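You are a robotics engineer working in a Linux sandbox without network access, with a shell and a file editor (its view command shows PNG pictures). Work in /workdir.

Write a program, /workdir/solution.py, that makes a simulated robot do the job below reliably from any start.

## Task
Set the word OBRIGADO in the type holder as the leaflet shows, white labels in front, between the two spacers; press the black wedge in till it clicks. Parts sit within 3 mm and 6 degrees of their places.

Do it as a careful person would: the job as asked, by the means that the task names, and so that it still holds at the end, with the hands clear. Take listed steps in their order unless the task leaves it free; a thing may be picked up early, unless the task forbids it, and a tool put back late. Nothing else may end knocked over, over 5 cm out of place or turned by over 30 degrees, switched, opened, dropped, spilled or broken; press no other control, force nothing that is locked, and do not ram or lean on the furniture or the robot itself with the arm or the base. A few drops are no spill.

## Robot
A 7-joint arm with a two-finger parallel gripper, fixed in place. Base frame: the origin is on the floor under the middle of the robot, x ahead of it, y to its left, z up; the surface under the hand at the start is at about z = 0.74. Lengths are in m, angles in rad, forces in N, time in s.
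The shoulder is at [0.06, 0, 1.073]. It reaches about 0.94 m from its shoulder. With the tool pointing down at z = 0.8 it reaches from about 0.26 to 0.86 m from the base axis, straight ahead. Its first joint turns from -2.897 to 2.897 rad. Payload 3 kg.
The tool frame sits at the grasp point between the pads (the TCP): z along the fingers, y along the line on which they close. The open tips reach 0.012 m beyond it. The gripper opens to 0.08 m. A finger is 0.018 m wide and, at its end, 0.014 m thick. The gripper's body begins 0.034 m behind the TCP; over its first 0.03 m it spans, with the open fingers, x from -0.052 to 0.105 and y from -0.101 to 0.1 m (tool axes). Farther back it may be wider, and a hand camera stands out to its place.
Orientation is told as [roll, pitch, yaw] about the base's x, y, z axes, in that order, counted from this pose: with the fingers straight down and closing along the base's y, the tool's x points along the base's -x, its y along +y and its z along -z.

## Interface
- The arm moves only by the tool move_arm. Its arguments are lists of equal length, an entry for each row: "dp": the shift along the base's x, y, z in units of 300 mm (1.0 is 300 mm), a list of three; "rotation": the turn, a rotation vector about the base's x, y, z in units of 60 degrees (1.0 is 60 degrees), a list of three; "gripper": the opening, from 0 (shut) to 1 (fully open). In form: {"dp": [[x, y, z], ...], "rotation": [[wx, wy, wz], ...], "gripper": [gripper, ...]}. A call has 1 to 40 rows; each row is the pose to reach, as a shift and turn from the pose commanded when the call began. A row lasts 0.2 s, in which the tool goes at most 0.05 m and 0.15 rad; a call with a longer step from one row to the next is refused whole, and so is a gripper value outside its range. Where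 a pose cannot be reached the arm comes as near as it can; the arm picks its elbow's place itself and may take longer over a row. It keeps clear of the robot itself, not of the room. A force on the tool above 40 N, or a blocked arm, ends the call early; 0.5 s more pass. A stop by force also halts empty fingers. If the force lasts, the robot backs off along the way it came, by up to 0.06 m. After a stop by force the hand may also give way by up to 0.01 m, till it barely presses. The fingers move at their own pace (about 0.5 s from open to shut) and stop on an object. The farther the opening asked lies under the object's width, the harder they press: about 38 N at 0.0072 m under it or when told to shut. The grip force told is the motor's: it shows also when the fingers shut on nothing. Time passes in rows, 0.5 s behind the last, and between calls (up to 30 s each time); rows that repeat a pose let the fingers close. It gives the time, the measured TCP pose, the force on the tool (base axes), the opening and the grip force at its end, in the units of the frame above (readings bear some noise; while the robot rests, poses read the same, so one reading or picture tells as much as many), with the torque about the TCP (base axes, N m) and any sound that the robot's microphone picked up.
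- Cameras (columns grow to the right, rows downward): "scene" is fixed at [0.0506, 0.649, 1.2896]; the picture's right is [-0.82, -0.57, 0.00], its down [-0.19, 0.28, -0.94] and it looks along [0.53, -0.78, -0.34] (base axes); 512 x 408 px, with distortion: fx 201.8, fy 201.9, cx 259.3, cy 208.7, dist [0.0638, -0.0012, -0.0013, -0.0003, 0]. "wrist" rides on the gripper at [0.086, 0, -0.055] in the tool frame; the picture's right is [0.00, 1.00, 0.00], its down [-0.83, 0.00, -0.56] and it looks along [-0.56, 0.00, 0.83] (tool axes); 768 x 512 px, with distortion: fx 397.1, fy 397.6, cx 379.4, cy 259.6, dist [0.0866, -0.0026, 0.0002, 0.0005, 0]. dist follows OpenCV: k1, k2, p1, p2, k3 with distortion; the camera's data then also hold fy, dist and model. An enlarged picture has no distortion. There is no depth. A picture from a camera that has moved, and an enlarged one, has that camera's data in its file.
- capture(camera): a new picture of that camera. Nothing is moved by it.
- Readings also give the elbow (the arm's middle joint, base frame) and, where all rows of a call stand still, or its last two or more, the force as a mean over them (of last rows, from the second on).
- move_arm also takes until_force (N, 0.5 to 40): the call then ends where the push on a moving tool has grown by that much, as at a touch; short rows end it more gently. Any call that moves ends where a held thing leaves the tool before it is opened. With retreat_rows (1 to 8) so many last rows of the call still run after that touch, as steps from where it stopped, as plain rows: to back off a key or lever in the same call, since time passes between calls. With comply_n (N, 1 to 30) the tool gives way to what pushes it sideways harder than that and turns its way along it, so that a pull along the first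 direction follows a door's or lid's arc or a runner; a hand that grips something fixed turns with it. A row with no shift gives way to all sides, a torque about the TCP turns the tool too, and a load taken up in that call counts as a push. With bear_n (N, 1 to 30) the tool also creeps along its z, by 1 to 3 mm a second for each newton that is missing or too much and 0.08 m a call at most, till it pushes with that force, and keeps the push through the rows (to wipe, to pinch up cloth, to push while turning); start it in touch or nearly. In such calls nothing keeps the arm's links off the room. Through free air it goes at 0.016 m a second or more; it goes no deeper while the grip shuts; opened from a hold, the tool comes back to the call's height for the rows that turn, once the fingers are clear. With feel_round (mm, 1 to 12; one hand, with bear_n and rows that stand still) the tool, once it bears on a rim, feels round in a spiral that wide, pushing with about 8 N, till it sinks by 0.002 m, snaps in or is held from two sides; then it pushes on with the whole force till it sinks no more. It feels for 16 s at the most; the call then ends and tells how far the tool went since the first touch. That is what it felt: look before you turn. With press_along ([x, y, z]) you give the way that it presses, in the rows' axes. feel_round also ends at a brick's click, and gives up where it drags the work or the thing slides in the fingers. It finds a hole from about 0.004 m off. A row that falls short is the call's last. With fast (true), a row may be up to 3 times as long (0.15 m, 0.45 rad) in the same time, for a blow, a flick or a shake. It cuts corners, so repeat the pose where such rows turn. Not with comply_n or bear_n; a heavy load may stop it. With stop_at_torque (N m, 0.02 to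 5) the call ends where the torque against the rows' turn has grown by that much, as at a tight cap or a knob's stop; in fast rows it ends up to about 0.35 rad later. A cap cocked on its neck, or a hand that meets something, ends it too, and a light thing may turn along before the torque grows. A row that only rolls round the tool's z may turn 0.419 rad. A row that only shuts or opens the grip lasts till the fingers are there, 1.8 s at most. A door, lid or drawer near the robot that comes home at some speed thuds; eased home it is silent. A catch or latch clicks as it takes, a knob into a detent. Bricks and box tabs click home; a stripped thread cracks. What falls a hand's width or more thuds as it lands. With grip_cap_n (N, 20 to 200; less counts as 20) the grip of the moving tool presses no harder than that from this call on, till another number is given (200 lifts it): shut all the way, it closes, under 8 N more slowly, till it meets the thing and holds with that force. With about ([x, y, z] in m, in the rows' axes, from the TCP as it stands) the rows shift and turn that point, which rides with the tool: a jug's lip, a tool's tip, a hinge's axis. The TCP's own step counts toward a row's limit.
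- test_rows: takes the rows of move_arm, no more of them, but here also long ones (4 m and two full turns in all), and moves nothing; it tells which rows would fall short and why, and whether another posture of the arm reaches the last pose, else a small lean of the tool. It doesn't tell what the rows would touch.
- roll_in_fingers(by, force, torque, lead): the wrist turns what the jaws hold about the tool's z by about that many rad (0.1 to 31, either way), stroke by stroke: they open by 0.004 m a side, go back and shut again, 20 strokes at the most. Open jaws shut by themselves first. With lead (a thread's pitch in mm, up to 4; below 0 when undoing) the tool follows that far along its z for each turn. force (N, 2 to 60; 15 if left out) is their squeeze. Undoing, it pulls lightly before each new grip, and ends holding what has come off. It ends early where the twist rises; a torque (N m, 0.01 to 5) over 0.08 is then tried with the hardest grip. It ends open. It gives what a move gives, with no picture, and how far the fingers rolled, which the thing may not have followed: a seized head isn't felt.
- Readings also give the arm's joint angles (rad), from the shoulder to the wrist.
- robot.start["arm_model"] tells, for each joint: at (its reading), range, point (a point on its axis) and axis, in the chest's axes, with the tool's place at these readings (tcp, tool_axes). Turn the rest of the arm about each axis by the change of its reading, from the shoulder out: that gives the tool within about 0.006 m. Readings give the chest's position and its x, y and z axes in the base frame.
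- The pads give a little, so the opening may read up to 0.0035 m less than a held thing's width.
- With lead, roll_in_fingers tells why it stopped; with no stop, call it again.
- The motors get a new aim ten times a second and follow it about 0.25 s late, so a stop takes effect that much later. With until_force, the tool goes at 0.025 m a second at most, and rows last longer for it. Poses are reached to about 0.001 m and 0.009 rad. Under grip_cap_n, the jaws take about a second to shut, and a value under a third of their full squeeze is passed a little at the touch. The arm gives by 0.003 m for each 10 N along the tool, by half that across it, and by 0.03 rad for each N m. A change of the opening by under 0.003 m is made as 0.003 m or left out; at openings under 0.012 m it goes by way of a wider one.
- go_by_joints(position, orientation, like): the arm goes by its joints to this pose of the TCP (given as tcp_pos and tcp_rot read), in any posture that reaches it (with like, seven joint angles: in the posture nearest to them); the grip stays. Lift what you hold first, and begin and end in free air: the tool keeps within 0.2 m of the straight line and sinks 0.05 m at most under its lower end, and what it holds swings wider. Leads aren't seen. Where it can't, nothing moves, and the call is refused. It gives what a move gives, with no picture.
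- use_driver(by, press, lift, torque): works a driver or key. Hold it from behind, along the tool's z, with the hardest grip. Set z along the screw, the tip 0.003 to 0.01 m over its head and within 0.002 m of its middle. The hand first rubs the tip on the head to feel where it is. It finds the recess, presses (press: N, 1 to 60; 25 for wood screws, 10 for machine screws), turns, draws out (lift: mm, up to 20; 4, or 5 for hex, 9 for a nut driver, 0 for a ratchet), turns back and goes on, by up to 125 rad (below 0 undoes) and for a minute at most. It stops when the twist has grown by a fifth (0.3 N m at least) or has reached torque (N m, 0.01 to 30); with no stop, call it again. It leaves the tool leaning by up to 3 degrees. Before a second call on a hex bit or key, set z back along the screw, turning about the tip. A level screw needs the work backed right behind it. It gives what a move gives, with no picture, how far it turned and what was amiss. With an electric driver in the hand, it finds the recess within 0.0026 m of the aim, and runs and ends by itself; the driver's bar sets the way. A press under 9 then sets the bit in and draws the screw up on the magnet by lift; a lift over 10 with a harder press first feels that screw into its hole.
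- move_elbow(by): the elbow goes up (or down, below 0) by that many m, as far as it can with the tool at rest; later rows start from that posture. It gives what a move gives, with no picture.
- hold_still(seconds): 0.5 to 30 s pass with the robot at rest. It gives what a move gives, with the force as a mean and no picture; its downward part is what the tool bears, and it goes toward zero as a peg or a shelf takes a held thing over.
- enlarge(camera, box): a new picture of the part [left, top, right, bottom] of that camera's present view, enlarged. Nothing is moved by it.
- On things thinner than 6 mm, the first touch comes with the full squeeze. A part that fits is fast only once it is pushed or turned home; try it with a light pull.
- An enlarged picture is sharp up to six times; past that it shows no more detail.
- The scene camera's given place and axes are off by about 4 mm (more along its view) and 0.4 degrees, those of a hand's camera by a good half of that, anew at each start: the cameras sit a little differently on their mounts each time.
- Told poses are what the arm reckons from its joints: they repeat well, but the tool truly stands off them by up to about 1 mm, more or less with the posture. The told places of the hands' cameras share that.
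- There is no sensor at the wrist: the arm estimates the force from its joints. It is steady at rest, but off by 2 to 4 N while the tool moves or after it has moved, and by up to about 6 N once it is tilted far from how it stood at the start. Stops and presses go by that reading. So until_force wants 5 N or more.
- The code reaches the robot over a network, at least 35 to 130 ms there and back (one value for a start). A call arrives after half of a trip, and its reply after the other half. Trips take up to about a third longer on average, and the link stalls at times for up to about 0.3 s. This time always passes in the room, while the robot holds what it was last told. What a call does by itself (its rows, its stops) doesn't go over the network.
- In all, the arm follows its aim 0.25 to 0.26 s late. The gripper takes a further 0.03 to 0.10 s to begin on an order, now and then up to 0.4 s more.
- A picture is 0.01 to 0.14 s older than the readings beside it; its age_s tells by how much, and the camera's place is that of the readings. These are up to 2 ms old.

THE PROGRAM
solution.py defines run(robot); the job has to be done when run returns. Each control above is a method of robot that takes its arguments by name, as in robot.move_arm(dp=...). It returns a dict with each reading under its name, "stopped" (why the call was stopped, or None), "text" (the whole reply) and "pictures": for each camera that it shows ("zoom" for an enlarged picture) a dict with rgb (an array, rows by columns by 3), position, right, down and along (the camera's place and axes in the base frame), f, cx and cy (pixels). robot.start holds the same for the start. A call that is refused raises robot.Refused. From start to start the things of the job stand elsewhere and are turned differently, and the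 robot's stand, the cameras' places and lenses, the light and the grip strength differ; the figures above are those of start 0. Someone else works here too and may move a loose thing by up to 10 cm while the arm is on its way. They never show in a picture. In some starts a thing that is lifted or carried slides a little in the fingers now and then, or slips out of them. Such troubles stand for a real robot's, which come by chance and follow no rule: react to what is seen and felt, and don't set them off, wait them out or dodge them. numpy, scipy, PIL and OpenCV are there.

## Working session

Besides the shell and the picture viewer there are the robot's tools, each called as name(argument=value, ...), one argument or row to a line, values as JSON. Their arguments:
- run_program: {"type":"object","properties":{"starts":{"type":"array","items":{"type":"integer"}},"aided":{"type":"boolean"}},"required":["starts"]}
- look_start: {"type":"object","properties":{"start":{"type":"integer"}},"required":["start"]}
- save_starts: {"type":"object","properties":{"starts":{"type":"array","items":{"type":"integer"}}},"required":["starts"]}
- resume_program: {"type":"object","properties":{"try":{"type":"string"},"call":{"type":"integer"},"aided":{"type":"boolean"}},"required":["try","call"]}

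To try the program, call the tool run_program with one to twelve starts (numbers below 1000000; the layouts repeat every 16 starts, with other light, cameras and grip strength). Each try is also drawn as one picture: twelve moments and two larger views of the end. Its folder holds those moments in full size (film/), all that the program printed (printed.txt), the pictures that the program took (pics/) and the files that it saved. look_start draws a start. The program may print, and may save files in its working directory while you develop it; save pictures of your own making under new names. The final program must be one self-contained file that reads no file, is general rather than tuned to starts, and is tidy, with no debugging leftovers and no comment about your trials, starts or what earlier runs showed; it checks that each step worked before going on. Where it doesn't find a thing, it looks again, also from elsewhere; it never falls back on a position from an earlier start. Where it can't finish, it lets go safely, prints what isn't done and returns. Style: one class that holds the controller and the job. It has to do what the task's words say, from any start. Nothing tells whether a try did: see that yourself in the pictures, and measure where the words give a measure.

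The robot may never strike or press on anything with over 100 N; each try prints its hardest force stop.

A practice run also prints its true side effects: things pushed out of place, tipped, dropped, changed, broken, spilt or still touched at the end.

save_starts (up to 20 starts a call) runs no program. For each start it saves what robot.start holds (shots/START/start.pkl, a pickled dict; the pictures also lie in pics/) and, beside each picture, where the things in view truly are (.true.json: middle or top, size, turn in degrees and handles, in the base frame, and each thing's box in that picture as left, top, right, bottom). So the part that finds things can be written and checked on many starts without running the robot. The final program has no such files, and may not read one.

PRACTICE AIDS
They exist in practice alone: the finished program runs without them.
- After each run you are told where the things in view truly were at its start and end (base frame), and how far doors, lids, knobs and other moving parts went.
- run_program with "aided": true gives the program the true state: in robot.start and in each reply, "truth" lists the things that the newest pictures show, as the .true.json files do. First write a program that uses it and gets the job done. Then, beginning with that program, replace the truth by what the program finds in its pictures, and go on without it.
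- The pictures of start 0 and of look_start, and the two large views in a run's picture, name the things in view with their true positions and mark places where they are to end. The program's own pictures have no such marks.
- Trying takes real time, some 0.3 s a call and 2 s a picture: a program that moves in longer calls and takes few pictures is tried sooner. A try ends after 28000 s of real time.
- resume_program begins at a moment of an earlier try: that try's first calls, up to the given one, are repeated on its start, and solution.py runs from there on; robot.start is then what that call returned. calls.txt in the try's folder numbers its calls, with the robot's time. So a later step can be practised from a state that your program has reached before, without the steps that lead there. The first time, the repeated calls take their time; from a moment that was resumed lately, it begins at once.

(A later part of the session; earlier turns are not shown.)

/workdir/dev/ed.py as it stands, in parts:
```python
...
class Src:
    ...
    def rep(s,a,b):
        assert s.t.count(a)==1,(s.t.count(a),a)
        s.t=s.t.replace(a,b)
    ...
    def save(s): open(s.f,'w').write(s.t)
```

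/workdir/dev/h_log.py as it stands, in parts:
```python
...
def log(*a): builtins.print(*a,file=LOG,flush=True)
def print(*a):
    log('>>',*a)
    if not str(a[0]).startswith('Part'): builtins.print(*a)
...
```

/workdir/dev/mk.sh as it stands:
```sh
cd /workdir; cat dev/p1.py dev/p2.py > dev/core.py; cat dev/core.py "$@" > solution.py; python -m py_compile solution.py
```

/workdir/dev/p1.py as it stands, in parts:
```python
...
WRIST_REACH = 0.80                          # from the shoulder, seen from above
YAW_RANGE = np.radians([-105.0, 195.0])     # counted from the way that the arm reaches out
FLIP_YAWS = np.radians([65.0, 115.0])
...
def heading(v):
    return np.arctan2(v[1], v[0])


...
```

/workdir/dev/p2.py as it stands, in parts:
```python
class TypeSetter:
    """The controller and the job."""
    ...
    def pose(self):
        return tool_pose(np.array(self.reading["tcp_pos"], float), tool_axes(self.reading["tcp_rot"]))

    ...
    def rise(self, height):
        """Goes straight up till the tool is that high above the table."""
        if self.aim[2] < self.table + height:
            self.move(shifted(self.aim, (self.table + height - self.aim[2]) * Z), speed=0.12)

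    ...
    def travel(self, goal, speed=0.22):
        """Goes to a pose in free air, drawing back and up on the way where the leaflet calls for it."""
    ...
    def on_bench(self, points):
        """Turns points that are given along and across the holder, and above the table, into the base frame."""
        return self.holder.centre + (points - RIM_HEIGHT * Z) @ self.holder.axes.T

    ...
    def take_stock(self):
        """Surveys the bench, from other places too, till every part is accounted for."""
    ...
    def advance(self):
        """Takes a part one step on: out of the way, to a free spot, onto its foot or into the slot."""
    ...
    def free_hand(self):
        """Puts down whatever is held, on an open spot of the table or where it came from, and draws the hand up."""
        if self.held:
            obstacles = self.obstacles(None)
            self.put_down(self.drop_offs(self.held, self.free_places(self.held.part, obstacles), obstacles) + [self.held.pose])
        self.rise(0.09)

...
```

```bash
cd /workdir && sed -n 1,420p dev/p2.py
```

```text
class TypeSetter:
    """The controller and the job."""

    def __init__(self, robot):
        self.robot = robot
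        self.reading = robot.start
        self.opening = min(0.08, robot.start["grip_width"])
        self.aim = self.pose()
        self.mount = np.zeros(6)            # shift and turn of the hand camera
        self.table = TABLE_GUESS
        self.holder = None
        self.fixtures = []                  # boxes round the table, the holder and the leaflet
        self.things = []                    # loose parts and racks, as last seen
        self.overview = []                  # the views of the last survey
        self.seeds = {}                     # its spots that might be parts, by kind
        self.last_seen = {}                 # where parts were before they went missing
        self.decoys = []                    # spots where a close look did not find the part
        self.row = []                       # the parts that sit in the slot
        self.slot_y = 0.0                   # the middle of the slot, from where parts went in
        self.barred = []                    # tool poses at which a grasp has failed
        self.held = None
        self.clicked = False

    # ------------------------------------------------------------ moving

    def pose(self):
        return tool_pose(np.array(self.reading["tcp_pos"], float), tool_axes(self.reading["tcp_rot"]))

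    def rows(self, poses):
        """Poses as rows of move_arm; a turn goes the way round that its yaw says."""
        turns = [Rotation.from_matrix(tool_axes(pose[3:]) @ tool_axes(self.aim[3:]).T).as_rotvec() for pose in poses]
        turns = [t - 2 * np.pi * unit(t) if t[2] * (pose - self.aim)[5] < -1 else t for t, pose in zip(turns, poses)]
        return dict(dp=[((pose - self.aim)[:3] / 0.3).tolist() for pose in poses],
                    rotation=[(t / np.radians(60)).tolist() for t in turns],
                    gripper=[self.opening / 0.08] * len(poses))

    def command(self, poses, **options):
        """One call of move_arm; tells whether it ran to its end."""
        self.reading = self.robot.move_arm(**self.rows(poses), **options)
        arrived = not self.reading["stopped"] and "out of reach" not in self.reading["text"]
        self.aim = poses[-1] if arrived else self.pose()
        self.clicked |= any(word in str(self.reading.get("heard")) for word in ("snap", "click"))
        if self.held and self.reading["grip_width"] < 0.004:
            self.last_seen[self.held.part.name], self.held = np.r_[self.aim[:2], self.table + 0.02], None
            raise Mishap("it slipped out of the fingers")
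        return arrived

    def move(self, *waypoints, speed=0.2, rest=0, **options):
        """Goes through these poses, easing in and out; tells whether it arrived."""
        poses = [self.aim]
        for goal, pace in zip(waypoints, np.broadcast_to(speed, len(waypoints))):
            leg = goal - poses[-1]
            count = int(max(np.linalg.norm(leg[:3]) / (0.2 * pace), np.abs(leg[3:]).sum() / 0.135)) + 1
            poses += list(np.linspace(poses[-1], goal, count + 1)[1:])
        if pace > 0.03 and len(poses) > 2:
            poses.insert(1, (2 * poses[0] + poses[1]) / 3)
            poses.insert(-1, (poses[-2] + 2 * poses[-1]) / 3)
        poses = np.array(poses[1:] + poses[-1:] * rest)
        return all(self.command(chunk, **options) for chunk in np.array_split(poses, -(-len(poses) // 20)))

    def feel(self, goal):
        """Goes slowly toward a pose, creeping at the end; tells whether it was stopped twice at one place."""
        for attempt in range(5):
            start, way = self.aim, goal - self.aim
            creep = min(1, 0.016 / (np.linalg.norm(way[:3]) + 1e-9))
            if self.move(goal - creep * way, goal, speed=(0.02, 0.008), until_force=TOUCH):
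                return False
            if attempt and np.linalg.norm((self.aim - start)[:3]) < 0.001:
                break
        return True

    def feel_round(self):
        """Lets the held part, which bears on the rim, feel round till it sinks into the slot."""
        self.command([self.aim] * 2, bear_n=9, feel_round=3)
        self.aim = self.pose()

    def grip(self, opening):
        self.opening = opening
        self.move(self.aim)
        return self.reading["grip_width"]

    def rise(self, height):
        """Goes straight up till the tool is that high above the table."""
        if self.aim[2] < self.table + height:
            self.move(shifted(self.aim, (self.table + height - self.aim[2]) * Z), speed=0.12)

    def is_free(self, pose, opening, boxes, margin=MARGIN):
        in_range = YAW_RANGE[0] <= pose[5] - heading(pose) <= YAW_RANGE[1] and np.linalg.norm(stretch(pose)) < WRIST_REACH + 0.015
        return in_range and clearance(hand_boxes(pose, opening), boxes) > margin

    def travel(self, goal, speed=0.22):
        """Goes to a pose in free air, drawing back and up on the way where the leaflet calls for it."""
        for back in (0, 0.03, 0.06, 0.1):
            ends = [shifted(p, back * (Z / 2 - np.r_[unit(p[:2]), 0])) for p in (self.aim, goal)]
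            way = np.linspace(*ends, 12)
            if not self.fixtures or all(clearance(hand_boxes(p, self.opening), self.fixtures) > MARGIN for p in way):
                break
        if not self.move(*(ends if back else []), goal, speed=speed, rest=1) and self.reading["stopped"]:
            raise Mishap("the arm was stopped on its way")

    def can_reach(self, *poses):
        path = np.vstack([np.linspace(a, b, 5)[1:] for a, b in zip((self.aim, *poses), poses)])
        return "every row is in reach" in self.robot.test_rows(**self.rows(path))["text"]

    # ------------------------------------------------------------ looking

    def look(self, target=None, span=None):
        """A picture from the hand; with a target, an enlarged one that spans so much (m) round it."""
        pose = self.pose()
        if target is None:
            picture = self.robot.capture(camera="wrist")["pictures"]["wrist"]
        else:
            camera = self.robot.start["pictures"]["wrist"]
            size = np.array(camera["rgb"].shape[1::-1])
            ray = tool_axes(pose[3:]).T @ (target - pose[:3]) - CAMERA_AT
            depth = ray @ CAMERA_ALONG
            flat = np.array([ray[1], ray @ np.cross(CAMERA_ALONG, Y)]) / depth
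            pixel = flat * (1 + camera["dist"][0] * flat @ flat) * camera["f"] + (camera["cx"], camera["cy"])
            extent = size * np.clip(span / depth * camera["f"] / size[1], 1 / 6, 0.9)
            corner = np.clip(pixel - extent / 2, 0, size - extent)
            picture = self.robot.enlarge(camera="wrist", box=[int(v) for v in np.r_[corner, corner + extent]])["pictures"]["zoom"]
        return mount_view(make_view(picture, hand_boxes(pose, self.reading["grip_width"])[:4]), self.mount)

    @staticmethod
    def viewpoint(target, distance, yaw, pitch=0.0):
        """The tool pose from which the camera looks at a target, drawn in to where the arm reaches."""
        axes = tool_axes([0, pitch, yaw])
        pose = tool_pose(target - axes @ (CAMERA_AT + distance * CAMERA_ALONG), axes)
        return shifted(pose, -unit(stretch(pose)) * max(0, np.linalg.norm(stretch(pose)) - WRIST_REACH + 0.02))

    def on_bench(self, points):
        """Turns points that are given along and across the holder, and above the table, into the base frame."""
        return self.holder.centre + (points - RIM_HEIGHT * Z) @ self.holder.axes.T

    def off_bench(self, points):
        return (points - self.holder.centre) @ self.holder.axes + RIM_HEIGHT * Z

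    def ahead(self):
        """The tool's yaw at which the camera faces the front of the holder."""
        return heading(self.holder.axes[:, 1])

    def search_holder(self):
        """Looks where the mat shows in the first pictures, then all round."""
        first = mat_bearing(self.robot.start["pictures"].values(), self.table)
        first = heading(self.aim) if first is None else first
        self.opening = 0.08
        self.rise(0.29)
        for offset, radius in product((0, 0.6, -0.6, 1.2, -1.2, 1.9, -1.9), (0.48, 0.42)):
            bearing = np.clip(first + offset, -2.5, 2.5)
            swing = np.linspace(heading(self.aim), bearing, 2 + int(abs(bearing - heading(self.aim)) / 0.4))[1:]
            self.move(*(np.array([radius * np.cos(b), radius * np.sin(b), self.table + 0.29, 0, 0, b]) for b in swing), rest=1)
            rim = find_holder(self.look(), self.table + RIM_HEIGHT)
            if rim and rim.score > 0.12 and self.measure_holder(rim):
                return
        raise GiveUp("the type holder was not found")

    def measure_holder(self, rim):
        """Fits the holder's pose and the camera's mounting to the rim, seen from several sides."""
        state = np.r_[np.zeros(6), rim.centre, heading(rim.axes[:, 0])]
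        marks = corners(box([0, 0, 0], np.eye(3), [*RIM, 0]))[::2]
        sightings = []

        def misses(s):
            points = s[6:9] + marks @ turn(s[9] * Z).T
            return np.concatenate([(project(mount_view(view, s[:6]), points) - seen).ravel() for view, seen in sightings])

        def cost(s):
            return np.r_[misses(s) / 0.5, s[:6] / np.repeat([0.003, 0.005], 3), (s[8] - self.table - RIM_HEIGHT) / 0.02]

        for side, pitch, distance, along in ((0, 0.1, 0.27, 0), (0, 0.1, 0.26, -0.09), (0, 0.1, 0.26, 0.09), (0, 0.45, 0.21, 0),
                                             (-1.1, 0, 0.22, 0), (0.6, -0.1, 0.2, 0), (1.57, 0, 0.2, 0), (2.4, 0.1, 0.22, 0)):
            axes = turn(state[9] * Z)
            self.travel(self.viewpoint(state[6:9] + along * axes[:, 0], distance, state[9] + np.pi / 2 + side, pitch))
            view = mount_view(self.look(), state[:6])
            fit = fit_rim(view, state[6:9], axes)
            if fit.score > 0.1:
                sightings.append((view, project(view, fit.centre + marks @ fit.axes.T)))
                state = least_squares(cost, state, loss="cauchy", x_scale=1e-3).x
            elif not sightings:
                return False
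        if len(sightings) < 5 or np.median(np.abs(misses(state))) > 1:
            return False
        self.mount, self.table = state[:6], state[8] - RIM_HEIGHT
        self.holder = box(state[6:9], turn(state[9] * Z), [*RIM, 0])
        self.fixtures = [box(self.on_bench(np.array(centre)), self.holder.axes, size) for centre, size in FIXTURES]
        return True

    def survey(self, shift):
        """Looks over the whole bench and notes the leaflet, the racks, the upright letters and what may be other parts."""
        self.rise(0.08)
        self.opening = 0.08
        self.overview = []
        for x, y in ((-0.2, -0.09), (0, -0.09), (0.2, -0.09), (0.2, 0.14), (0, 0.14), (-0.2, 0.14)):
            self.travel(self.viewpoint(self.on_bench(np.array([x + shift, y - abs(shift) / 2, 0])), 0.31, self.ahead() + 3 * shift, 0.3))
            self.overview.append(self.look())
        self.note_seeds(self.note_leaflet())
        self.things = [t for t in self.things if t.name != "rack" and not hasattr(t, "match")]
        glyphs = [read_glyph(view, seed, self.table + RACK_FLOOR + LETTER_HEIGHT)
                  for seed in self.seeds["letter"] for view in steepest(self.overview, seed)]
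        for letter in sorted(glyphs, key=lambda g: -g.match):
            if letter.match > 0.79 and self.is_new(letter.centre) and not self.misled(letter):
                self.things.append(letter)
        self.note_racks()

    def note_seeds(self, foot):
        """Notes the spots before the leaflet's foot that have the colour of a part, with the row left out."""
        views, points = deepcopy(self.overview), self.on_bench(BENCH + 0.022 * Z)
        for view, part in product(views, self.row):
            cv2.fillConvexPoly(view.rgb, silhouette(view, part, 0.002), BLANK)
        rgb, seen = mosaic(views, points)
        self.seeds = {kind: points[blobs(likeness(rgb, kind), seen & (BENCH[..., 1] < foot - 0.012), count)]
                      for kind, count in (("letter", 40), ("spacer", 12), ("wedge", 12))}

    def note_leaflet(self):
        """Takes the leaflet, from its white foot on, as an obstacle; gives the foot's distance behind the holder."""
        rgb, _ = mosaic(self.overview, self.on_bench(BENCH))
        white = cv2.morphologyEx(np.uint8((likeness(rgb, "spacer") > 0.3) & (BENCH[..., 1] > 0.1)), cv2.MORPH_OPEN, np.ones((3, 25)))
        columns = np.flatnonzero(white.any(0))
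        if len(columns) < 60:
            return BENCH[-1, 0, 1]
        x, y = BENCH[white.argmax(0)[columns], columns, :2].T
        slope, foot = least_squares(lambda line: line[0] * x + line[1] - y, [0, np.median(y)], loss="cauchy", f_scale=0.002).x
        axes = self.holder.axes @ turn(np.arctan(slope) * Z) @ turn(-LEAFLET_LEAN * X)
        self.fixtures[len(FIXTURES):] = [box(self.on_bench((foot - 0.012) * Y) + axes @ (0, 0.05, 0.15), axes, (1.2, 0.1, 0.4))]
        return foot

    def note_racks(self):
        """Finds the racks that the letters stand in."""
        fits = []
        for letter in [t for t in self.things if t.name in FONT]:
            views = [edge_view(view, letter.centre, 0.3, 0.001) for view in steepest(self.overview, letter.centre, 2)]
            axes = np.repeat([letter.axes, letter.axes @ turn(np.pi / 2 * Z)], len(RACK_PLACES), 0)
            centres = np.r_[letter.centre[:2], self.table + RACK[2] / 2] - np.array([a[:, :2] @ p for a, p in zip(axes, RACK_PLACES * 2)])
            fits += refine(views, RACK_SHAPE, centres, axes, (0.002, 0.002, 0, 0, 0, 0.04), (0, 0, 0, 0, 1, 1, 1))[:1]
        for rack in sorted(fits, key=lambda fit: -fit.score):
            if rack.quality > 0.05 and all(apart(rack.centre, t.centre) > 0.1 for t in self.things if t.name == "rack"):
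                self.things.append(rack)

    def strays(self):
        """The parts in or over the slot that do not belong to the row, from the arrow's end on."""
        slot = box(self.holder.centre, self.holder.axes, (*SLOT, 0.04))
        parts = [t for t in self.things if t.name != "rack" and clearance([t], [slot]) < 0]
        return sorted(parts, key=lambda t: -self.off_bench(t.centre)[0])

    def is_new(self, point):
        """Whether a point lies beside or above all known parts."""
        return all(apart(point, t.centre) > 0.014 or point[2] > t.centre[2] + 0.015 for t in self.things + self.row if t.name != "rack")

    def is_over_holder(self, point):
        return np.all(np.abs(self.off_bench(point)[:2]) < np.array(RIM) / 2)

    def floors(self, point):
        """The heights on which a part may rest at a point: table and rack, slot and rim, or the top of the row."""
        if not self.is_over_holder(point):
            return self.table + np.array([0, RACK_FLOOR])
        over_row = self.row and self.off_bench(point)[0] < self.row_end()
        return self.table + RIM_HEIGHT + np.array([0.011, LETTER_HEIGHT - SLOT_DEPTH] if over_row else [-SLOT_DEPTH, 0])

    def is_borne(self, part):
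        """Whether a part lies on the table, on a rack or on the holder."""
        return self.is_over_holder(part.centre) or corners(part)[:, 2].min() < self.table + RACK[2] + 0.005

    def misled(self, spot):
        """How often a part was sought at this spot in vain."""
        return sum(decoy.name == spot.name and apart(decoy.centre, spot.centre) < 0.01 for decoy in self.decoys)

    def remoteness(self, name, point):
        """How far a point lies outside the area in which a part is to be expected."""
        if name in self.last_seen:
            return max(0, apart(point, self.last_seen[name]) - 0.12)
        return max(0, abs(self.off_bench(point)[0]) - 0.28)

    def rough_fits(self, name):
        """The places in the last survey that this part fits, more or less."""
        seeds = sorted(filter(self.is_new, self.seeds.get(name, self.seeds["letter"])), key=lambda seed: self.remoteness(name, seed))[:8]
        if name in self.last_seen:
            line = self.on_bench(np.outer(self.row_end() + 0.011 + 0.017 * np.arange(-10, 10), X) + (RIM_HEIGHT + 0.01) * Z)
            seeds += [seed for seed in (self.last_seen[name], *filter(self.is_over_holder, line)) if not self.remoteness(name, seed)]
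        fits = [fit_part([edge_view(view, seed, 0.08, 0.0005) for view in steepest(self.overview, seed)],
                         SHAPES[name], seed, self.floors(seed))[0] for seed in seeds]
        return list(filter(self.is_borne, fits))

    def promise(self, fit):
        """How much speaks for a rough fit: its edges, its colour and its place."""
        colour = np.mean([colour_match(view, fit) for view in steepest(self.overview, fit.centre)])
        return min(fit.quality, 0.25) * colour - 0.6 * self.remoteness(fit.name, fit.centre) - 0.03 * self.misled(fit)

    def inspect(self, name, near):
        """Measures a part from close by, from as many sides as it takes to be sure; None if it is not there."""
        self.rise(0.08)
        self.opening = 0.08
        pictures, views, best = [], [], None
        for side in (0, 1.57, 3.0, -1.4):
            pose = self.viewpoint(near, 0.2, self.ahead() + side)
            if not self.is_free(pose, self.opening, self.fixtures):
                continue
            self.travel(pose)
            pictures.append(self.look(near, 0.08))
            views.append(edge_view(pictures[-1], near, 0.08, 0.00027))
            if len(views) > 1:
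                fits = fit_part(views, SHAPES[name], near, self.floors(near))
                best = fits[0]
                rival = next(f for f in fits if min(angle_between(f.axes, e.axes) for e in equivalents(best)) > 0.6)
                if best.quality > 0.12 and best.score - rival.score > 0.012:
                    break
        if best is None or best.quality < 0.08 or any(np.linalg.norm(best.centre - p.centre) < 0.008 for p in self.row):
            return None
        if max(colour_match(picture, best) for picture in pictures) < 0.1:
            return None
        if upper_face(best)[1][2] > np.cos(0.08):
            best.axes = levelled(best)
        if name in FONT and best.axes[2, 2] > 0.99:
            glyphs = [read_glyph(picture, best.centre, best.centre[2] + LETTER_HEIGHT / 2) for picture in pictures]
            if max(glyphs, key=lambda g: g.match).name != name:
                return None
        return best

    def measure(self, spot):
        """Measures a part where it is thought to be; forgets it, and gives None, where it is not there."""
        part = self.inspect(spot.name, spot.centre)
        self.forget(spot)
        if part:
            self.forget(part)
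            self.things.insert(0, part)
        else:
            self.decoys.append(spot)
        return part

    def forget(self, part):
        self.things = [t for t in self.things if t.name == "rack" or np.linalg.norm(t.centre - part.centre) > 0.008]

    def missing(self):
        """The names of the parts that are neither set nor known to lie anywhere."""
        return list(Counter(ROW) - Counter(t.name for t in self.things + self.row))

    def take_stock(self):
        """Surveys the bench, from other places too, till every part is accounted for."""
        for shift in (0.0, 0.07, -0.07, 0.03):
            self.survey(shift)
            for name in self.missing():
                fits = self.rough_fits(name)
                for _ in range(4):
                    fits = [fit for fit in fits if self.is_new(fit.centre)]
                    if fits and name in self.missing():
                        self.measure(max(fits, key=self.promise))
            if not self.missing():
                return
        raise GiveUp(f"no loose {self.missing()[0]} was found")

    def still_there(self, part):
        """Checks from right above that a part has not been moved since it was measured."""
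        view = edge_view(self.look(part.centre, 0.07), part.centre, 0.07, 0.00027)
        fit = refine([view], SHAPES[part.name], part.centre[None], part.axes[None], (0.0008, 0.0008, 0, 0, 0, 0.03))[0]
        return fit.quality > 0.03 and apart(fit.centre, part.centre) < 0.002

    def check_row(self):
        """Looks at the row from the front, and counts only the parts up to the first that does not sit right."""
        self.rise(0.08)
        self.opening = 0.08
        doubtful = [k for k, part in enumerate(self.row) if part.name != "wedge"]
        for side in (0, 0.4, -0.4):
            first, last = self.row[doubtful[0]].centre, self.row[doubtful[-1]].centre
            self.travel(self.viewpoint((first + last) / 2, 0.2, self.ahead() + side))
            view = self.look((first + last) / 2, 0.06 + apart(first, last) / 2)
            doubtful = [k for k in doubtful if not sits_right(view, self.row[k])]
            if not doubtful:
                return
        self.row, self.things = self.row[:doubtful[0]], self.things + self.row[doubtful[0]:]
        raise Mishap(f"the {ROW[doubtful[0]]} does not sit right in the slot")

    # ------------------------------------------------------------ planning

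    def obstacles(self, part):
        return self.fixtures + [t for t in self.things + self.row if t is not part]

    def row_end(self):
        return self.off_bench(self.row[-1].centre)[0] + self.row[-1].size[0] / 2 if self.row else -SLOT[0] / 2

    def seat(self, part, gap=0.0):
        """A part as it would sit in the slot, this far from the end of the row."""
        centre = np.array([self.row_end() + gap + part.size[0] / 2, self.slot_y, RIM_HEIGHT - SLOT_DEPTH + part.size[2] / 2])
        return box(self.on_bench(centre), self.holder.axes, part.size, part.name)

    @staticmethod
    def grasp(part, across, pitch, offset):
        """A grasp that closes along this axis of a part, leans by pitch from its upper face and lies off its middle."""
        down = -upper_face(part)[1]
        axes = turn(pitch * across) @ np.column_stack([np.cross(across, down), across, down])
        width = np.abs(across @ part.axes) @ part.size
        return Record(part=part, seen=part, pose=tool_pose(part.centre + offset, axes),
                      width=width, span=width, plays=(0.014, 0.007), goals=[])

    def setting_grasps(self, part):
        """Grasps by front and back that leave an upright part's foot and its side toward the row free."""
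        for p in equivalents(part):
            if p.axes[2, 2] > 0.999:
                offset = (max(0, 0.0105 - p.size[0] / 2), 0, max(0.0225, p.size[2] - 0.001) - p.size[2] / 2)
                yield self.grasp(p, -p.axes[:, 1], 0, p.axes @ offset)

    def flipping_grasps(self, part):
        """Leaning grasps from which a swing of the wrist brings a part onto its foot, or from its head onto its back or front."""
        k, up = upper_face(part)
        feet = [-p.axes[:, 2] for p in equivalents(part)]
        if any(foot[2] < -0.5 for foot in feet):
            return
        for foot in (part.axes[:, 1], -part.axes[:, 1]) if k == 2 else feet:
            length = np.abs(foot @ part.axes) @ part.size
            height = max(0.021, length - 0.003)
            offset = foot * (length / 2 - height) + up * (max(0.0165, part.size[k] - 0.004) - part.size[k] / 2)
            grasp = self.grasp(part, np.cross(foot, up), FLIP_PITCHES[0], offset)
            grasp.goals = [np.r_[grasp.pose[:2], self.table + height + 0.002, 0, FLIP_PITCHES[1], grasp.pose[5]]]
            yield grasp

    def shifting_grasps(self, part):
        """Any grasps from above with level jaws, which square the part as they close; the surest first."""
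        sides = [sign * axis for axis in sorted(part.axes.T, key=lambda axis: abs(axis[2]))[:2] for sign in (1, -1)]
        for (skew, pitch, aside, overlap, play), side in product(GRASP_WAYS, sides):
            across = turn(skew * Z) @ unit(side * (1, 1, 0))
            squared = box(part.centre, aligned(part.axes, side, across), part.size, part.name)
            k, up = upper_face(squared)
```

```bash
cd /workdir && sed -n 421,900p dev/p2.py
```

```text
            tips = up * (part.size[k] / 2 - overlap - 0.008 * abs(side[2])) + aside * np.cross(across, up)
            grasp = self.grasp(squared, across, pitch, tips + TIP * turn(pitch * across) @ up)
            grasp.seen, grasp.span, grasp.plays = part, np.abs(across @ part.axes) @ part.size, (play,)
            yield grasp

    def has_room(self, grasp, obstacles, margin=MARGIN):
        """Whether the hand fits round a part, in a pose that has not failed before; notes how wide it may open there."""
        if any(np.all(np.abs(grasp.pose - pose) < np.repeat([0.004, 0.2], 3)) for pose in self.barred):
            return False
        for play in grasp.plays:
            grasp.opening = grasp.span + play
            stages = ((0, grasp.opening), (0.02, grasp.opening), (0, grasp.width))
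            if all(self.is_free(shifted(grasp.pose, height * Z), opening, obstacles, margin) for height, opening in stages):
                return True
        return False

    def advances(self, part, obstacles):
        """The grasps that set a part into the slot, or stand it up where it lies on the open table."""
        yield from (grasp for grasp in self.setting_grasps(part) if self.has_room(grasp, obstacles))
        if corners(part)[:, 2].min() < self.table + 0.004 and upper_face(part)[1][2] > 0.999 and np.hypot(*part.centre[:2]) < 0.62:
            for grasp in self.flipping_grasps(part):
                room = box(np.r_[part.centre[:2], self.table + 0.03], part.axes, [0.05] * 3)
                if (FLIP_YAWS[0] < grasp.pose[5] - heading(grasp.pose) < FLIP_YAWS[1] and self.has_room(grasp, obstacles)
                        and self.is_free(grasp.goals[0], grasp.opening, obstacles) and clearance([room], obstacles[1:]) > 0):
                    yield grasp

    def free_places(self, part, obstacles):
        """The part on open spots of the table, in each quarter turn."""
        k, level = upper_face(part)[0], levelled(part)
        for y, x, quarter in product((-0.14, -0.18, -0.22), (0, 0.07, -0.07, 0.14, -0.14), range(4)):
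            centre = self.on_bench(np.array([x, y, part.size[k] / 2]))
            if np.hypot(*centre[:2]) > 0.36 and clearance([box(centre, np.eye(3), [0.08] * 3)], obstacles[1:]) > 0:
                yaw = heading(centre) - heading(level[:, k - 1]) + quarter * np.pi / 2
                yield box(centre, turn(yaw * Z) @ level, part.size, part.name)

    def is_handy(self, place, obstacles):
        """Whether a part that lies so can be taken on without being turned again."""
        return any(FLIP_YAWS[0] < g.pose[5] - heading(g.pose) < FLIP_YAWS[1] for g in self.advances(place, obstacles))

    def drop_offs(self, grasp, places, obstacles):
        """The tool poses that put a grasped part on these places."""
        goals = [carried(grasp.pose, grasp.part, place) for place in places]
        return [goal for goal in goals if self.is_free(shifted(goal, 0.002 * Z), grasp.opening, obstacles)]

    def is_feasible(self, grasp):
        return self.can_reach(shifted(grasp.pose, 0.05 * Z), grasp.pose, *grasp.goals[:1])

    def plan(self, part, aside):
        """The next grasp of a part: with no goals it sets it in the slot, else it puts it down at one of those tool poses."""
        obstacles = self.obstacles(part)
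        for grasp in sorted([] if aside else self.advances(part, obstacles), key=lambda g: abs(g.pose[5] - self.ahead() - np.pi / 2)):
            if self.is_feasible(grasp):
                return grasp
        places = list(self.free_places(part, obstacles))
        handy = [place for place in places if self.is_handy(place, obstacles)]
        for margin in (MARGIN, -0.0005):
            grasps = islice((g for g in self.shifting_grasps(part) if self.has_room(g, obstacles, margin)), 24)
            for choice, grasp in product((handy, places), grasps):
                grasp.goals = self.drop_offs(grasp, choice, obstacles)
                if grasp.goals and self.is_feasible(grasp):
                    return grasp
        if self.barred:
            self.barred.clear()
            return self.plan(part, aside)
        raise GiveUp(f"the {part.name} lies where the hand cannot take it")

    # ------------------------------------------------------------ handling

    def pick(self, grasp):
        """Closes the fingers on a part."""
        self.barred.append(grasp.pose)
        self.travel(shifted(grasp.pose, 0.05 * Z))
        if not self.still_there(grasp.seen):
            self.forget(grasp.seen)
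            raise Mishap("it is no longer where it was seen")
        self.grip(grasp.opening)
        if self.feel(grasp.pose):
            if self.pose()[2] > grasp.pose[2] + 0.002:
                raise Mishap("the hand met something on its way down")
            self.move(shifted(self.aim, 0.001 * Z))
        grasp.pose = self.pose()
        if not grasp.width - 0.0035 < self.grip(0.0) < grasp.span + 0.001:
            self.grip(grasp.opening)
            raise Mishap("the fingers did not close on it squarely")
        self.barred.clear()
        self.forget(grasp.seen)
        self.held, self.clicked = grasp, False
        grasp.reach = grasp.pose[2] - corners(grasp.seen)[:, 2].min()

    def carry(self, goal):
        """Lifts the held part over everything else and brings it over a tool pose."""
        height = CARRY_HEIGHT + self.held.reach
        self.rise(height)
        self.travel(np.r_[goal[:2], self.table + height, goal[3:]], speed=0.15)

    def let_go(self):
        opening, self.held = self.held.span + 0.010, None
        self.grip(opening)
        self.rise(0.09)

    def put_down(self, goals):
        """Sets the held part on the table, at the first of these tool poses where nothing is in the way."""
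        grasp = self.held
        for goal in goals:
            self.carry(goal)
            self.feel(shifted(goal, -0.008 * Z))
            if self.pose()[2] < goal[2] + 0.01:
                break
        rotation = tool_axes(self.aim[3:]) @ tool_axes(grasp.pose[3:]).T
        centre = self.pose()[:3] + rotation @ (grasp.part.centre - grasp.pose[:3])
        self.things.insert(0, box(centre, rotation @ grasp.part.axes, grasp.part.size, grasp.part.name))
        self.let_go()

    def enter_slot(self):
        """Lowers the held part into the slot beside the row, and feels for the slot where it meets the rim."""
        grasp = self.held
        room = SLOT[0] / 2 - self.row_end() - grasp.part.size[0]
        for gap in (0.0035, 0.0065, 0.005):
            goal = carried(grasp.pose, grasp.part, self.seat(grasp.part, min(gap, gap / 3 + room / 4)))
            self.carry(goal)
            self.feel(shifted(goal, -0.004 * Z))
            first = self.aim[2] - goal[2]
            if 0.003 < first < 2 * SLOT_DEPTH:
                self.feel_round()
            height = self.aim[2] - goal[2]
            if height < max(0.0055, first - 0.005):
                self.slot_y += 0.5 * (self.aim - goal)[:3] @ self.holder.axes[:, 1]
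                self.move(np.r_[self.aim[:3] + 0.0007 * Z, goal[3:]])
                return
        raise Mishap("it would not go into the slot")

    def seat_part(self):
        """Slides the held part along the slot up to the row and leaves it there."""
        along = self.holder.axes[:, 0]
        self.feel(shifted(self.aim, -0.014 * along))
        self.move(shifted(self.aim, 0.0005 * along))
        self.row.append(self.seat(self.held.part, 0.0001))
        self.let_go()

    def press_wedge(self):
        """Pushes the wedge down, first in the grip and then with the closed fingertips, till it clicks."""
        wedge = self.seat(self.held.part, (SLOT[0] / 2 - self.row_end() - self.held.part.size[0]) / 2)
        self.push(14)
        self.let_go()
        if not self.clicked:
            self.grip(0.0)
            self.travel(tool_pose(wedge.centre + (wedge.size[2] / 2 + TIP + 0.02) * Z, tool_axes(self.aim[3:])))
            self.feel(shifted(self.aim, -0.024 * Z))
            self.push(35)
        if not self.clicked:
            self.command([shifted(self.aim, -0.005 * Z)] * 2)
        if not self.clicked:
            self.things.append(wedge)
            raise Mishap("the wedge did not click")
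        self.row.append(wedge)

    def push(self, limit):
        """Presses down in small steps till a click is heard or the force reaches the limit."""
        for _ in range(25):
            if self.clicked or self.reading["ft_force"][2] > limit or not self.move(shifted(self.aim, -0.001 * Z), speed=0.02):
                return

    # ------------------------------------------------------------ the job

    def advance(self):
        """Takes a part one step on: out of the way, to a free spot, onto its foot or into the slot."""
        spot = next(iter(self.strays()), None) or next(t for t in self.things if t.name == ROW[len(self.row)])
        self.last_seen[spot.name] = spot.centre
        part = self.measure(spot)
        if not part:
            raise Mishap(f"the {spot.name} is not where it was")
        grasp = self.plan(part, aside=bool(self.strays()))
        self.pick(grasp)
        if grasp.goals:
            self.put_down(grasp.goals)
            return
        self.enter_slot()
        if part.name == "wedge":
            self.press_wedge()
        else:
            self.seat_part()
        self.check_row()

    def free_hand(self):
        """Puts down whatever is held, on an open spot of the table or where it came from, and draws the hand up."""
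        if self.held:
            obstacles = self.obstacles(None)
            self.put_down(self.drop_offs(self.held, self.free_places(self.held.part, obstacles), obstacles) + [self.held.pose])
        self.rise(0.09)

    def fill_row(self):
        """Goes on part by part; after each mishap it frees the hand and looks over the bench again."""
        upset, best, tries = True, 0, 0
        while len(self.row) < len(ROW):
            best, tries = (len(self.row), 1) if len(self.row) > best else (best, tries + 1)
            if tries > MOST_TRIES + 2 * (best - len(self.row)):
                raise GiveUp("too much went wrong")
            try:
                if upset or self.missing():
                    self.free_hand()
                    self.take_stock()
                self.advance()
                upset = False
            except Mishap as mishap:
                print(f"Part {len(self.row) + 1}: {mishap}.")
                upset = True

    def run(self):
        try:
            self.search_holder()
            self.fill_row()
            print("The word is set and the wedge is in.")
        except (GiveUp, Mishap, self.robot.Refused) as error:
            print(f"Not done: {error}. Still to set: {', '.join(ROW[len(self.row):])}.")
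            with suppress(Mishap, self.robot.Refused):
                self.free_hand()
        self.rise(0.25)


def run(robot):
    TypeSetter(robot).run()
```

```bash
cd /workdir && sed -n 232,312p dev/p1.py; cat dev/h_log.py dev/h_drop.py dev/lg2.sh; cat /tmp/exp.py; ls dev runs
```

```text
        pattern = glyph - glyph @ mask / mask.sum()
        entries.append((letter, np.radians(degrees), mask, pattern * mask / np.sqrt(pattern ** 2 @ mask)))
    return [np.array(column) for column in zip(*entries)]


def trace(line, spacing):
    """Evenly spread points on a line through these corners, and the line's direction at each."""
    run = np.r_[0, np.cumsum(np.linalg.norm(np.diff(line, axis=0), axis=1))]
    stations = np.linspace(0, run[-1], 2 * max(1, round(run[-1] / spacing)) + 1)[1::2]
    before, after = (np.stack([np.interp(stations + k * spacing, run, c) for c in line.T], -1) for k in (-0.25, 0.25))
    return (before + after) / 2, unit(after - before)


def make_shape(name, size, lines, spacing=0.0015):
    """An edge model from (corners, normal, normal) lines; a line shows when one of its two faces does."""
    traced = [trace(np.array(line[0], float), spacing) for line in lines]
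    normals = [np.tile(line[1:], (len(points), 1, 1)) for line, (points, _) in zip(lines, traced)]
    points, tangents, normals = (np.concatenate(c, dtype=np.float32) for c in (*zip(*traced), normals))
    return Record(name=name, size=np.array(size), points=points, tangents=tangents, normals=normals, spacing=spacing)


def rectangle(width, low, high):
    return [(-width / 2, low), (width / 2, low), (width / 2, high), (-width / 2, high)]


def outline(ring, normal):
    return [([ring[k - 1], ring[k]], normal, normal) for k in range(len(ring))]


def prism(profile, depth=DEPTH - 2 * BEVEL):
    """The edges of an (x, z) profile, given anticlockwise, that is drawn out along y."""
    ring, half = np.array([(x, 0, z) for x, z in profile]), depth / 2 * Y
    sides = unit(np.cross(Y, np.roll(ring, -1, axis=0) - ring))
    return ([([p - half, p + half], sides[k - 1], sides[k]) for k, p in enumerate(ring)]
            + [([ring[k - 1] + s * half, p + s * half], sides[k - 1], s * Y) for k, p in enumerate(ring) for s in (-1, 1)])


def letter_shape(letter):
    width, top = FONT[letter][0] / 1000, LETTER_HEIGHT / 2
    contours = cv2.findContours(draw_glyph(letter), cv2.RETR_LIST, cv2.CHAIN_APPROX_NONE)[0]
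    return make_shape(letter, (width, DEPTH, LETTER_HEIGHT), prism(rectangle(width - BEVEL, BEVEL - top, top - RELIEF))
                      + [([(x, y, top) for x, y in (contour[:, 0] - 120) / 10000], Z, Z) for contour in contours]
                      + outline([(x, -DEPTH / 2, z) for x, z in rectangle(*LABEL)], -Y))


GLYPH_BANK = glyph_bank()
SHAPES = {letter: letter_shape(letter) for letter in FONT}
SHAPES["spacer"] = make_shape("spacer", (0.014, DEPTH, 0.0186), prism(rectangle(0.0138, -0.00915, 0.00915)))
SHAPES["wedge"] = make_shape("wedge", (0.016, DEPTH, 0.032), prism(
    np.array([(-4.8, -16), (4.8, -16), (7.8, -10.2), (7.8, 15.7), (-7.8, 15.7), (-7.8, -10.2)]) / 1000))
RACK_SHAPE = make_shape("rack", RACK, prism(rectangle(RACK[0], -RACK[2] / 2, RACK_FLOOR - RACK[2] / 2), RACK[1]), 0.004)
RIM_SHAPE = make_shape("rim", (*RIM, 0), [line for w, d in (RIM, SLOT)
                                          for line in outline([(x, y, 0) for x, y in rectangle(w, -d / 2, d / 2)], Z)], 0.002)
QUARTER_TURNS = Rotation.create_group("O").as_matrix().round()
ANY_TURNS = Rotation.random(8000, 0).as_matrix()
RESTS = np.array([aligned(np.eye(3), up, Z) for up in (Z, -Z, X, -X, Y, -Y)])


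def in_row(shape):
    """The edges of a part that still show when it sits in the slot between others."""
    shown = shape.points[:, 2] > SLOT_DEPTH - shape.size[2] / 2
    normals = shape.normals * (np.abs(shape.normals[..., :1]) < 0.5)
    return Record(name=None, size=shape.size, spacing=shape.spacing,
                  points=shape.points[shown], tangents=shape.tangents[shown], normals=normals[shown])


def equivalents(part):
    """The same part in all the orientations that cannot be told apart; O and I have a label on either side."""
    count = {"spacer": 4, "wedge": 2, "O": 2, "I": 2}.get(part.name, 1)
    return [box(part.centre, part.axes * signs, part.size, part.name)
            for signs in ((1, 1, 1), (-1, -1, 1), (1, -1, -1), (-1, 1, -1))[:count]]


# ---------------------------------------------------------------- pictures

def make_view(picture, hand=()):
    """A picture freed of distortion, with its camera and a mask that leaves the hand out."""
    lens = np.array([[picture["f"], 0, picture["cx"]], [0, picture.get("fy", picture["f"]), picture["cy"]], [0, 0, 1]])
    rgb = np.asarray(picture["rgb"], np.float32) / 255
    valid = np.ones(rgb.shape[:2], np.uint8)
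    if picture.get("dist") is not None:


import pickle, time, traceback, os, builtins
np.set_printoptions(suppress=True, precision=4, linewidth=200)
LOG=open('log.txt','w')
def log(*a): builtins.print(*a,file=LOG,flush=True)
def print(*a):
    log('>>',*a)
    if not str(a[0]).startswith('Part'): builtins.print(*a)
JOINTS=[]; TRUTHS={}; STATES={}; KEYS=('mount','table','holder','fixtures','things','row','aim','barred','slot_y','last_seen','decoys')
class Tap:
    def __init__(s, robot): s.r=robot; s.start=robot.start; s.Refused=robot.Refused; s.t=0; s.n=0; s.truth={}; s.verbose=False
    def __getattr__(s, n):
        f=getattr(s.r,n)
        def g(**k):
            r=f(**k); s.n+=1; s.t=r.get('time',s.t)
            if r.get('truth'): s.truth=r['truth']; TRUTHS[s.n]=r['truth']
            if n=='move_arm':
                JOINTS.append([s.n,*r['tcp_pos'],*r['tcp_rot'],*r['joint angles'],*r['elbow']])
                why=r['stopped'] or ''
                if (why and 'as much as was asked' not in why and 'it sank' not in why) or 'out of reach' in r['text'] or r.get('heard'):
                    log(f'   ! #{s.n}',why[:60],[l[40:150] for l in r['text'].split('\n') if 'out of reach' in l],r.get('heard'),r['tcp_pos'],r['tcp_rot'],r['ft_force'],r['grip_width'])
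                elif s.verbose: log(f'     #{s.n}','touch' if why else '',r['tcp_pos'],r['tcp_rot'],r['ft_force'],r['grip_width'])
            if n=='test_rows' and 'every row' not in r['text']: log(f'   ? #{s.n}',r['text'][:150])
            return r
        return g
def desc(p): return 'None' if p is None else f"{p.name} {p.centre.round(4)} yaw {np.degrees(heading(p.axes[:,0] if abs(p.axes[2,0])<.7 else p.axes[:,2])):.0f} up {p.axes[2].round(2)} q {getattr(p,'quality',getattr(p,'match',0)):.2f}"
def spy(name, show):
    f=getattr(TypeSetter,name)
    def g(self,*a,**k):
        t=time.process_time(); r=f(self,*a,**k); t=time.process_time()-t
        log(f'#{self.robot.n} {name} {show(self,r,*a)}'+(f' ({t:.1f}s)' if t>9 else ''))
        return r
    setattr(TypeSetter,name,g)
def loud(name,when=lambda s:True):
    f=getattr(TypeSetter,name)
    def g(self,*a,**k):
        self.robot.verbose=when(self)
        try: return f(self,*a,**k)
        finally: self.robot.verbose=False
    setattr(TypeSetter,name,g)
def true_err(s,p,near):
    if not s.robot.truth: return ''
    c=near if p is None else p.centre
    q=min(s.robot.truth,key=lambda q:np.linalg.norm(q['centre']-c))
    return f" | {q['name']} d {(1000*(c-q['centre'])).round(1)} yaw {q['yaw']} tilt {q['tilt']}"
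spy('measure_holder',lambda s,r,*a:f'{r} {s.mount} '+(f'{s.holder.centre} {np.degrees(heading(s.holder.axes[:,0])):.2f}' if r else ''))
spy('survey',lambda s,r,*a:' '.join(f"{t.name}:{getattr(t,'quality',getattr(t,'match',0)):.2f}" for t in s.things if t.name=='rack')+' '+''.join(t.name for t in s.things if hasattr(t,'match'))+f' missing {s.missing()}')
_fit=fit_part; FIT=[]
def fit_part(v,*a):
    r=_fit(v,*a); FIT[:]=[r[0],len(v)]; return r
spy('inspect',lambda s,r,n,p:(desc(r) if r else f'({n}) None best q {FIT[0].quality:.2f} near {p.round(4)}')+f' v{FIT[1]}'+true_err(s,r or FIT[0],p))
spy('plan',lambda s,r,*a:f'{r.pose.round(3)} play {r.opening-r.span:.3f} span+{r.span-r.width:.3f} goal {r.goals[0].round(3) if r.goals else 0}'+(snap(s,'plan') or ''))
spy('pick',lambda s,r,g:f"w {s.reading['grip_width']} of {g.width:.4f}")
spy('put_down',lambda s,r,g:desc(s.things[0]))
spy('enter_slot',lambda s,r:f"slot_y {1000*s.slot_y:.1f} dz {(1000*(s.pose()-carried(s.held.pose,s.held.part,s.seat(s.held.part)))[:3]@s.holder.axes).round(1)}")
spy('feel_round',lambda s,r:[l[37:] for l in s.reading['text'].split('\n') if 'the tool went' in l])
spy('push',lambda s,r,l:f"{l} clicked {s.clicked} z {s.pose()[2]:.4f} F {s.reading['ft_force']}")
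spy('seat_part',lambda s,r:f"dx {1000*(s.off_bench(s.pose()[:3])-s.off_bench(s.row[-1].centre))[0]-max(0,10.5-500*s.row[-1].size[0]):.2f}")
_refine=refine; LAST=[]
def refine(*a,**k):
    r=_refine(*a,**k); LAST[:]=[r]; return r
_sits=sits_right; ROWLOG=[]
def sits_right(v,p):
    r=_sits(v,p); f=LAST[-1][0]; ROWLOG.append((f.quality,f"{p.name[0]}:{f.quality:.2f}{((f.centre-p.centre)@p.axes*1000)[:2].round(1)}"))
    if not r: log('   doubt',ROWLOG[-1][1])
    return r
def row_fits(s,r):
    o=' '.join(t for q,t in ROWLOG) if len(s.row)>10 else f'{ROWLOG[-1][1]} min {min(ROWLOG)[1]}'
    ROWLOG.clear(); return o
spy('check_row',row_fits)
spy('still_there',lambda s,r,p:f'{r} q {LAST[-1][0].quality:.2f} {((LAST[-1][0].centre-p.centre)*1000).round(1)}')
def snap(s,tag): STATES[s.robot.n,tag]=deepcopy({k:getattr(s,k) for k in KEYS})
def recent(s):
    T={}
    for n in list(TRUTHS)[-8:]: T.update({q['name']:q for q in TRUTHS[n]})
    return list(T.values())
def rough(s,r,name):
    r=sorted((f for f in r if s.is_new(f.centre)),key=s.promise,reverse=True); snap(s,'rough '+name); T=[q for q in recent(s) if q['name'].split()[1].lower()==name.lower() and s.is_new(np.array(q['centre']))]
    out=f'{name} '+' '.join(f"{f.quality:.2f}"+'*'*any(apart(f.centre,np.array(q['centre']))<0.008 for q in T) for f in r[:6])
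    return out+' | '+' '.join(f"{s.off_bench(np.array(q['centre'])).round(3)} t{q['tilt']}" for q in T)
spy('rough_fits',rough)
def run(robot):
    t=TypeSetter(Tap(robot))
    try: t.run()
    finally: np.save('joints.npy',JOINTS); snap(t,'end'); pickle.dump((STATES,TRUTHS),open('state.pkl','wb'))
    log('cpu',round(time.process_time()))


RNG=np.random.default_rng(int(time.time()*1000)%100000); DROPPED=set(); P_DROP=0.65
_carry=TypeSetter.carry
def carry(self,goal):
    key=(len(self.row),)
    if key not in DROPPED and RNG.random()<P_DROP:
        DROPPED.add(key); h=CARRY_HEIGHT+self.held.reach
        top=np.r_[self.aim[:2],self.table+h,self.aim[3:]]; end=np.r_[goal[:2],self.table+h,goal[3:]]
        u=RNG.uniform(-0.3,1.05) if RNG.random()<0.5 else RNG.uniform(0.8,1.05)
        if u<0: self.move(self.aim+(top-self.aim)*(1+u/0.4),speed=0.12)
        else:
            self.move(top,speed=0.12); p=top+(end-top)*min(u,1); d=unit((end-top)[:3]+1e-9)*0.03*(u<0.9)
            self.move(shifted(p,-d*min(1,u*4)),speed=0.15)
            r=self.rows([shifted(self.aim,d*k) for k in (1,2)]); r['gripper']=[0.5,0.5]; self.reading=self.robot.move_arm(**r); self.aim=shifted(self.aim,2*d)
        self.last_seen[self.held.part.name]=np.r_[self.aim[:2],self.table+0.02]; self.held=None; self.grip(0.04); log('   ! DROP',round(u,2),self.off_bench(self.aim[:3]).round(3))
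        raise Mishap('injected drop')
    _carry(self,goal)
TypeSetter.carry=carry
# drops, searches and mishaps of runs
for r in "$@"; do echo "== $r"; grep -E '^>>|  ! #|doubt|None|rough_fits|\?|still_there False' runs/$r/log.txt | grep -v -E 'injected|left the tool|thud|snap' | cut -c1-${W:-150}; done


def run(robot):
    t=TypeSetter(robot)
    def show(tag): print(tag,t.reading['time'],t.reading['tcp_pos'],t.reading['tcp_rot'],t.reading['joint angles'],t.reading['elbow'],t.reading['stopped'])
    show('start'); t.rise(0.15)
    t.move(np.r_[0.53,0.05,1.04,0,0,0.1]); show('high')
    t.reading=robot.go_by_joints(position=[0.53,0.05,1.04],orientation=[0,0,0.1],like=[0.1,0,0,2.2,0,0.9,0]); show('joints'); print(t.reading['text'][:300])
    t.aim=t.pose(); t.move(np.r_[0.6,0.05,0.9,0,0,1.5]); show('low')
    t.reading=robot.move_elbow(by=-0.05); show('down'); print(t.reading['text'][:200])
    t.reading=robot.move_elbow(by=0.2); show('up'); print(t.reading['text'][:200])
dev:
base.py
core.py
core_ok1.py
core_ok2.py
core_ok3.py
core_old.py
ed.py
fit_holder.py
h0.pkl
h_collect.py
h_drop.py
h_log.py
jplot.py
lg.sh
lg2.sh
log.sh
mk.sh
off.py
p1.py
p1_ok2.py
p1_v1.py
p2.py
p2_ok2.py
p2_v1.py
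rank.py
shapes.py
sim.py
survey.py
vis.py

runs:
002_start0
003_start0
005_start0
006_start0
007_start0
008_start16
009_start16
010_start16
011_start32
012_start32
013_start0
013_start1
014_start2
014_start3
014_start4
014_start5
014_start6
014_start7
014_start8
015_start10
015_start11
015_start12
015_start13
015_start14
015_start15
015_start4
015_start9
016_start3
017_start3
018_start3
019_start3
020_start0
020_start13
020_start2
020_start7
021_start2
022_start13
023_start13
024_start10
024_start12
024_start14
024_start15
024_start4
024_start7
025_start1
025_start5
025_start6
025_start8
026_start1
026_start5
026_start6
026_start9
027_start10
027_start11
027_start13
027_start2
027_start3
027_start7
028_start11
028_start12
028_start14
028_start2
028_start3
029_start12
029_start15
029_start8
030_start8
```

```bash
cd /workdir && cat dev/ed.py && python - <<'E'
import numpy as np,glob
for r in sorted(glob.glob('runs/02[4-9]_*/joints.npy')):
    J=np.load(r); q=J[:,7:14]
    print(r[5:-11], 'j1-b',np.abs(q[:,0]-np.arctan2(J[:,2],J[:,1])).max().round(2),'j3',np.abs(q[:,2]).max().round(2),'first',q[0,2].round(2),'last',q[-1,2].round(2),'j2',q[:,1].min().round(2),q[:,1].max().round(2), 'frac>0.6',(np.abs(q[:,2])>0.6).mean().round(2))
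E
```

```text
import re
class Src:
    def __init__(s,f): s.f=f; s.t=open(f).read()
    def rep(s,a,b):
        assert s.t.count(a)==1,(s.t.count(a),a)
        s.t=s.t.replace(a,b)
    def method(s,name,new):
        m=re.search(r'    def '+name+r'\(.*?(?=\n    def |\n    @|\n    # ---|\n\ndef )',s.t,re.S)
        s.t=s.t[:m.start()]+(new.strip('\n')+'\n' if new.strip() else '')+s.t[m.end()+(0 if new.strip() else 1):]
    def func(s,name,new):
        m=re.search(r'^def '+name+r'\(.*?(?=\n\n\n|\n\n\Z)',s.t,re.S|re.M)
        s.t=s.t[:m.start()]+new.strip('\n')+s.t[m.end()+(0 if new.strip() else 3):]
    def save(s): open(s.f,'w').write(s.t)
029_start12 j1-b 1.5 j3 1.35 first 0.19 last -0.23 j2 -0.34 1.29 frac>0.6 0.08
029_start15 j1-b 1.23 j3 1.04 first -0.45 last -0.15 j2 -0.37 1.22 frac>0.6 0.05
029_start8 j1-b 2.33 j3 2.55 first -0.02 last 1.53 j2 -0.67 1.21 frac>0.6 0.5
```

```bash
cd /workdir && python - <<'E'
exec(open('dev/ed.py').read()); s=Src('dev/p2.py')
s.rep('''    def can_reach(self, *poses):''','''    def straighten(self):
        """Where the elbow has swung far out, brings the arm back to its plain posture high over the bench."""
        if abs(self.reading["joint angles"][2]) > 0.7:
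            spot = self.on_bench(np.array([0, -0.08, 0.29]))
            angles = [0.0, 0.0, float(heading(spot))]
            self.rise(0.09)
            self.travel(np.r_[spot, angles])
            with suppress(self.robot.Refused):
                self.reading = self.robot.go_by_joints(position=spot.tolist(), orientation=angles, like=angles[2:] + PLAIN_POSTURE)
            self.aim = self.pose()

    def can_reach(self, *poses):''')
s.rep('''                    self.free_hand()
                    self.take_stock()
                self.advance()
''','''                    self.free_hand()
                    self.take_stock()
                self.straighten()
                self.advance()
''')
s.save()
s=Src('dev/p1.py')
s.rep('''YAW_RANGE =''','''PLAIN_POSTURE = [0.0, 0.0, 2.2, 0.0, 0.9, 0.0]      # the joints after the first
YAW_RANGE =''')
s.save()
E
cat >> dev/h_log.py <<'E'
_straighten=TypeSetter.straighten
def straighten(s):
    a=s.reading['joint angles']; _straighten(s)
    if abs(a[2])>0.7: log('   ? straighten',np.round(a,1),np.round(s.reading['joint angles'],1))
TypeSetter.straighten=straighten
E
sh dev/mk.sh dev/h_log.py dev/h_drop.py
```

```text
(no output)
```

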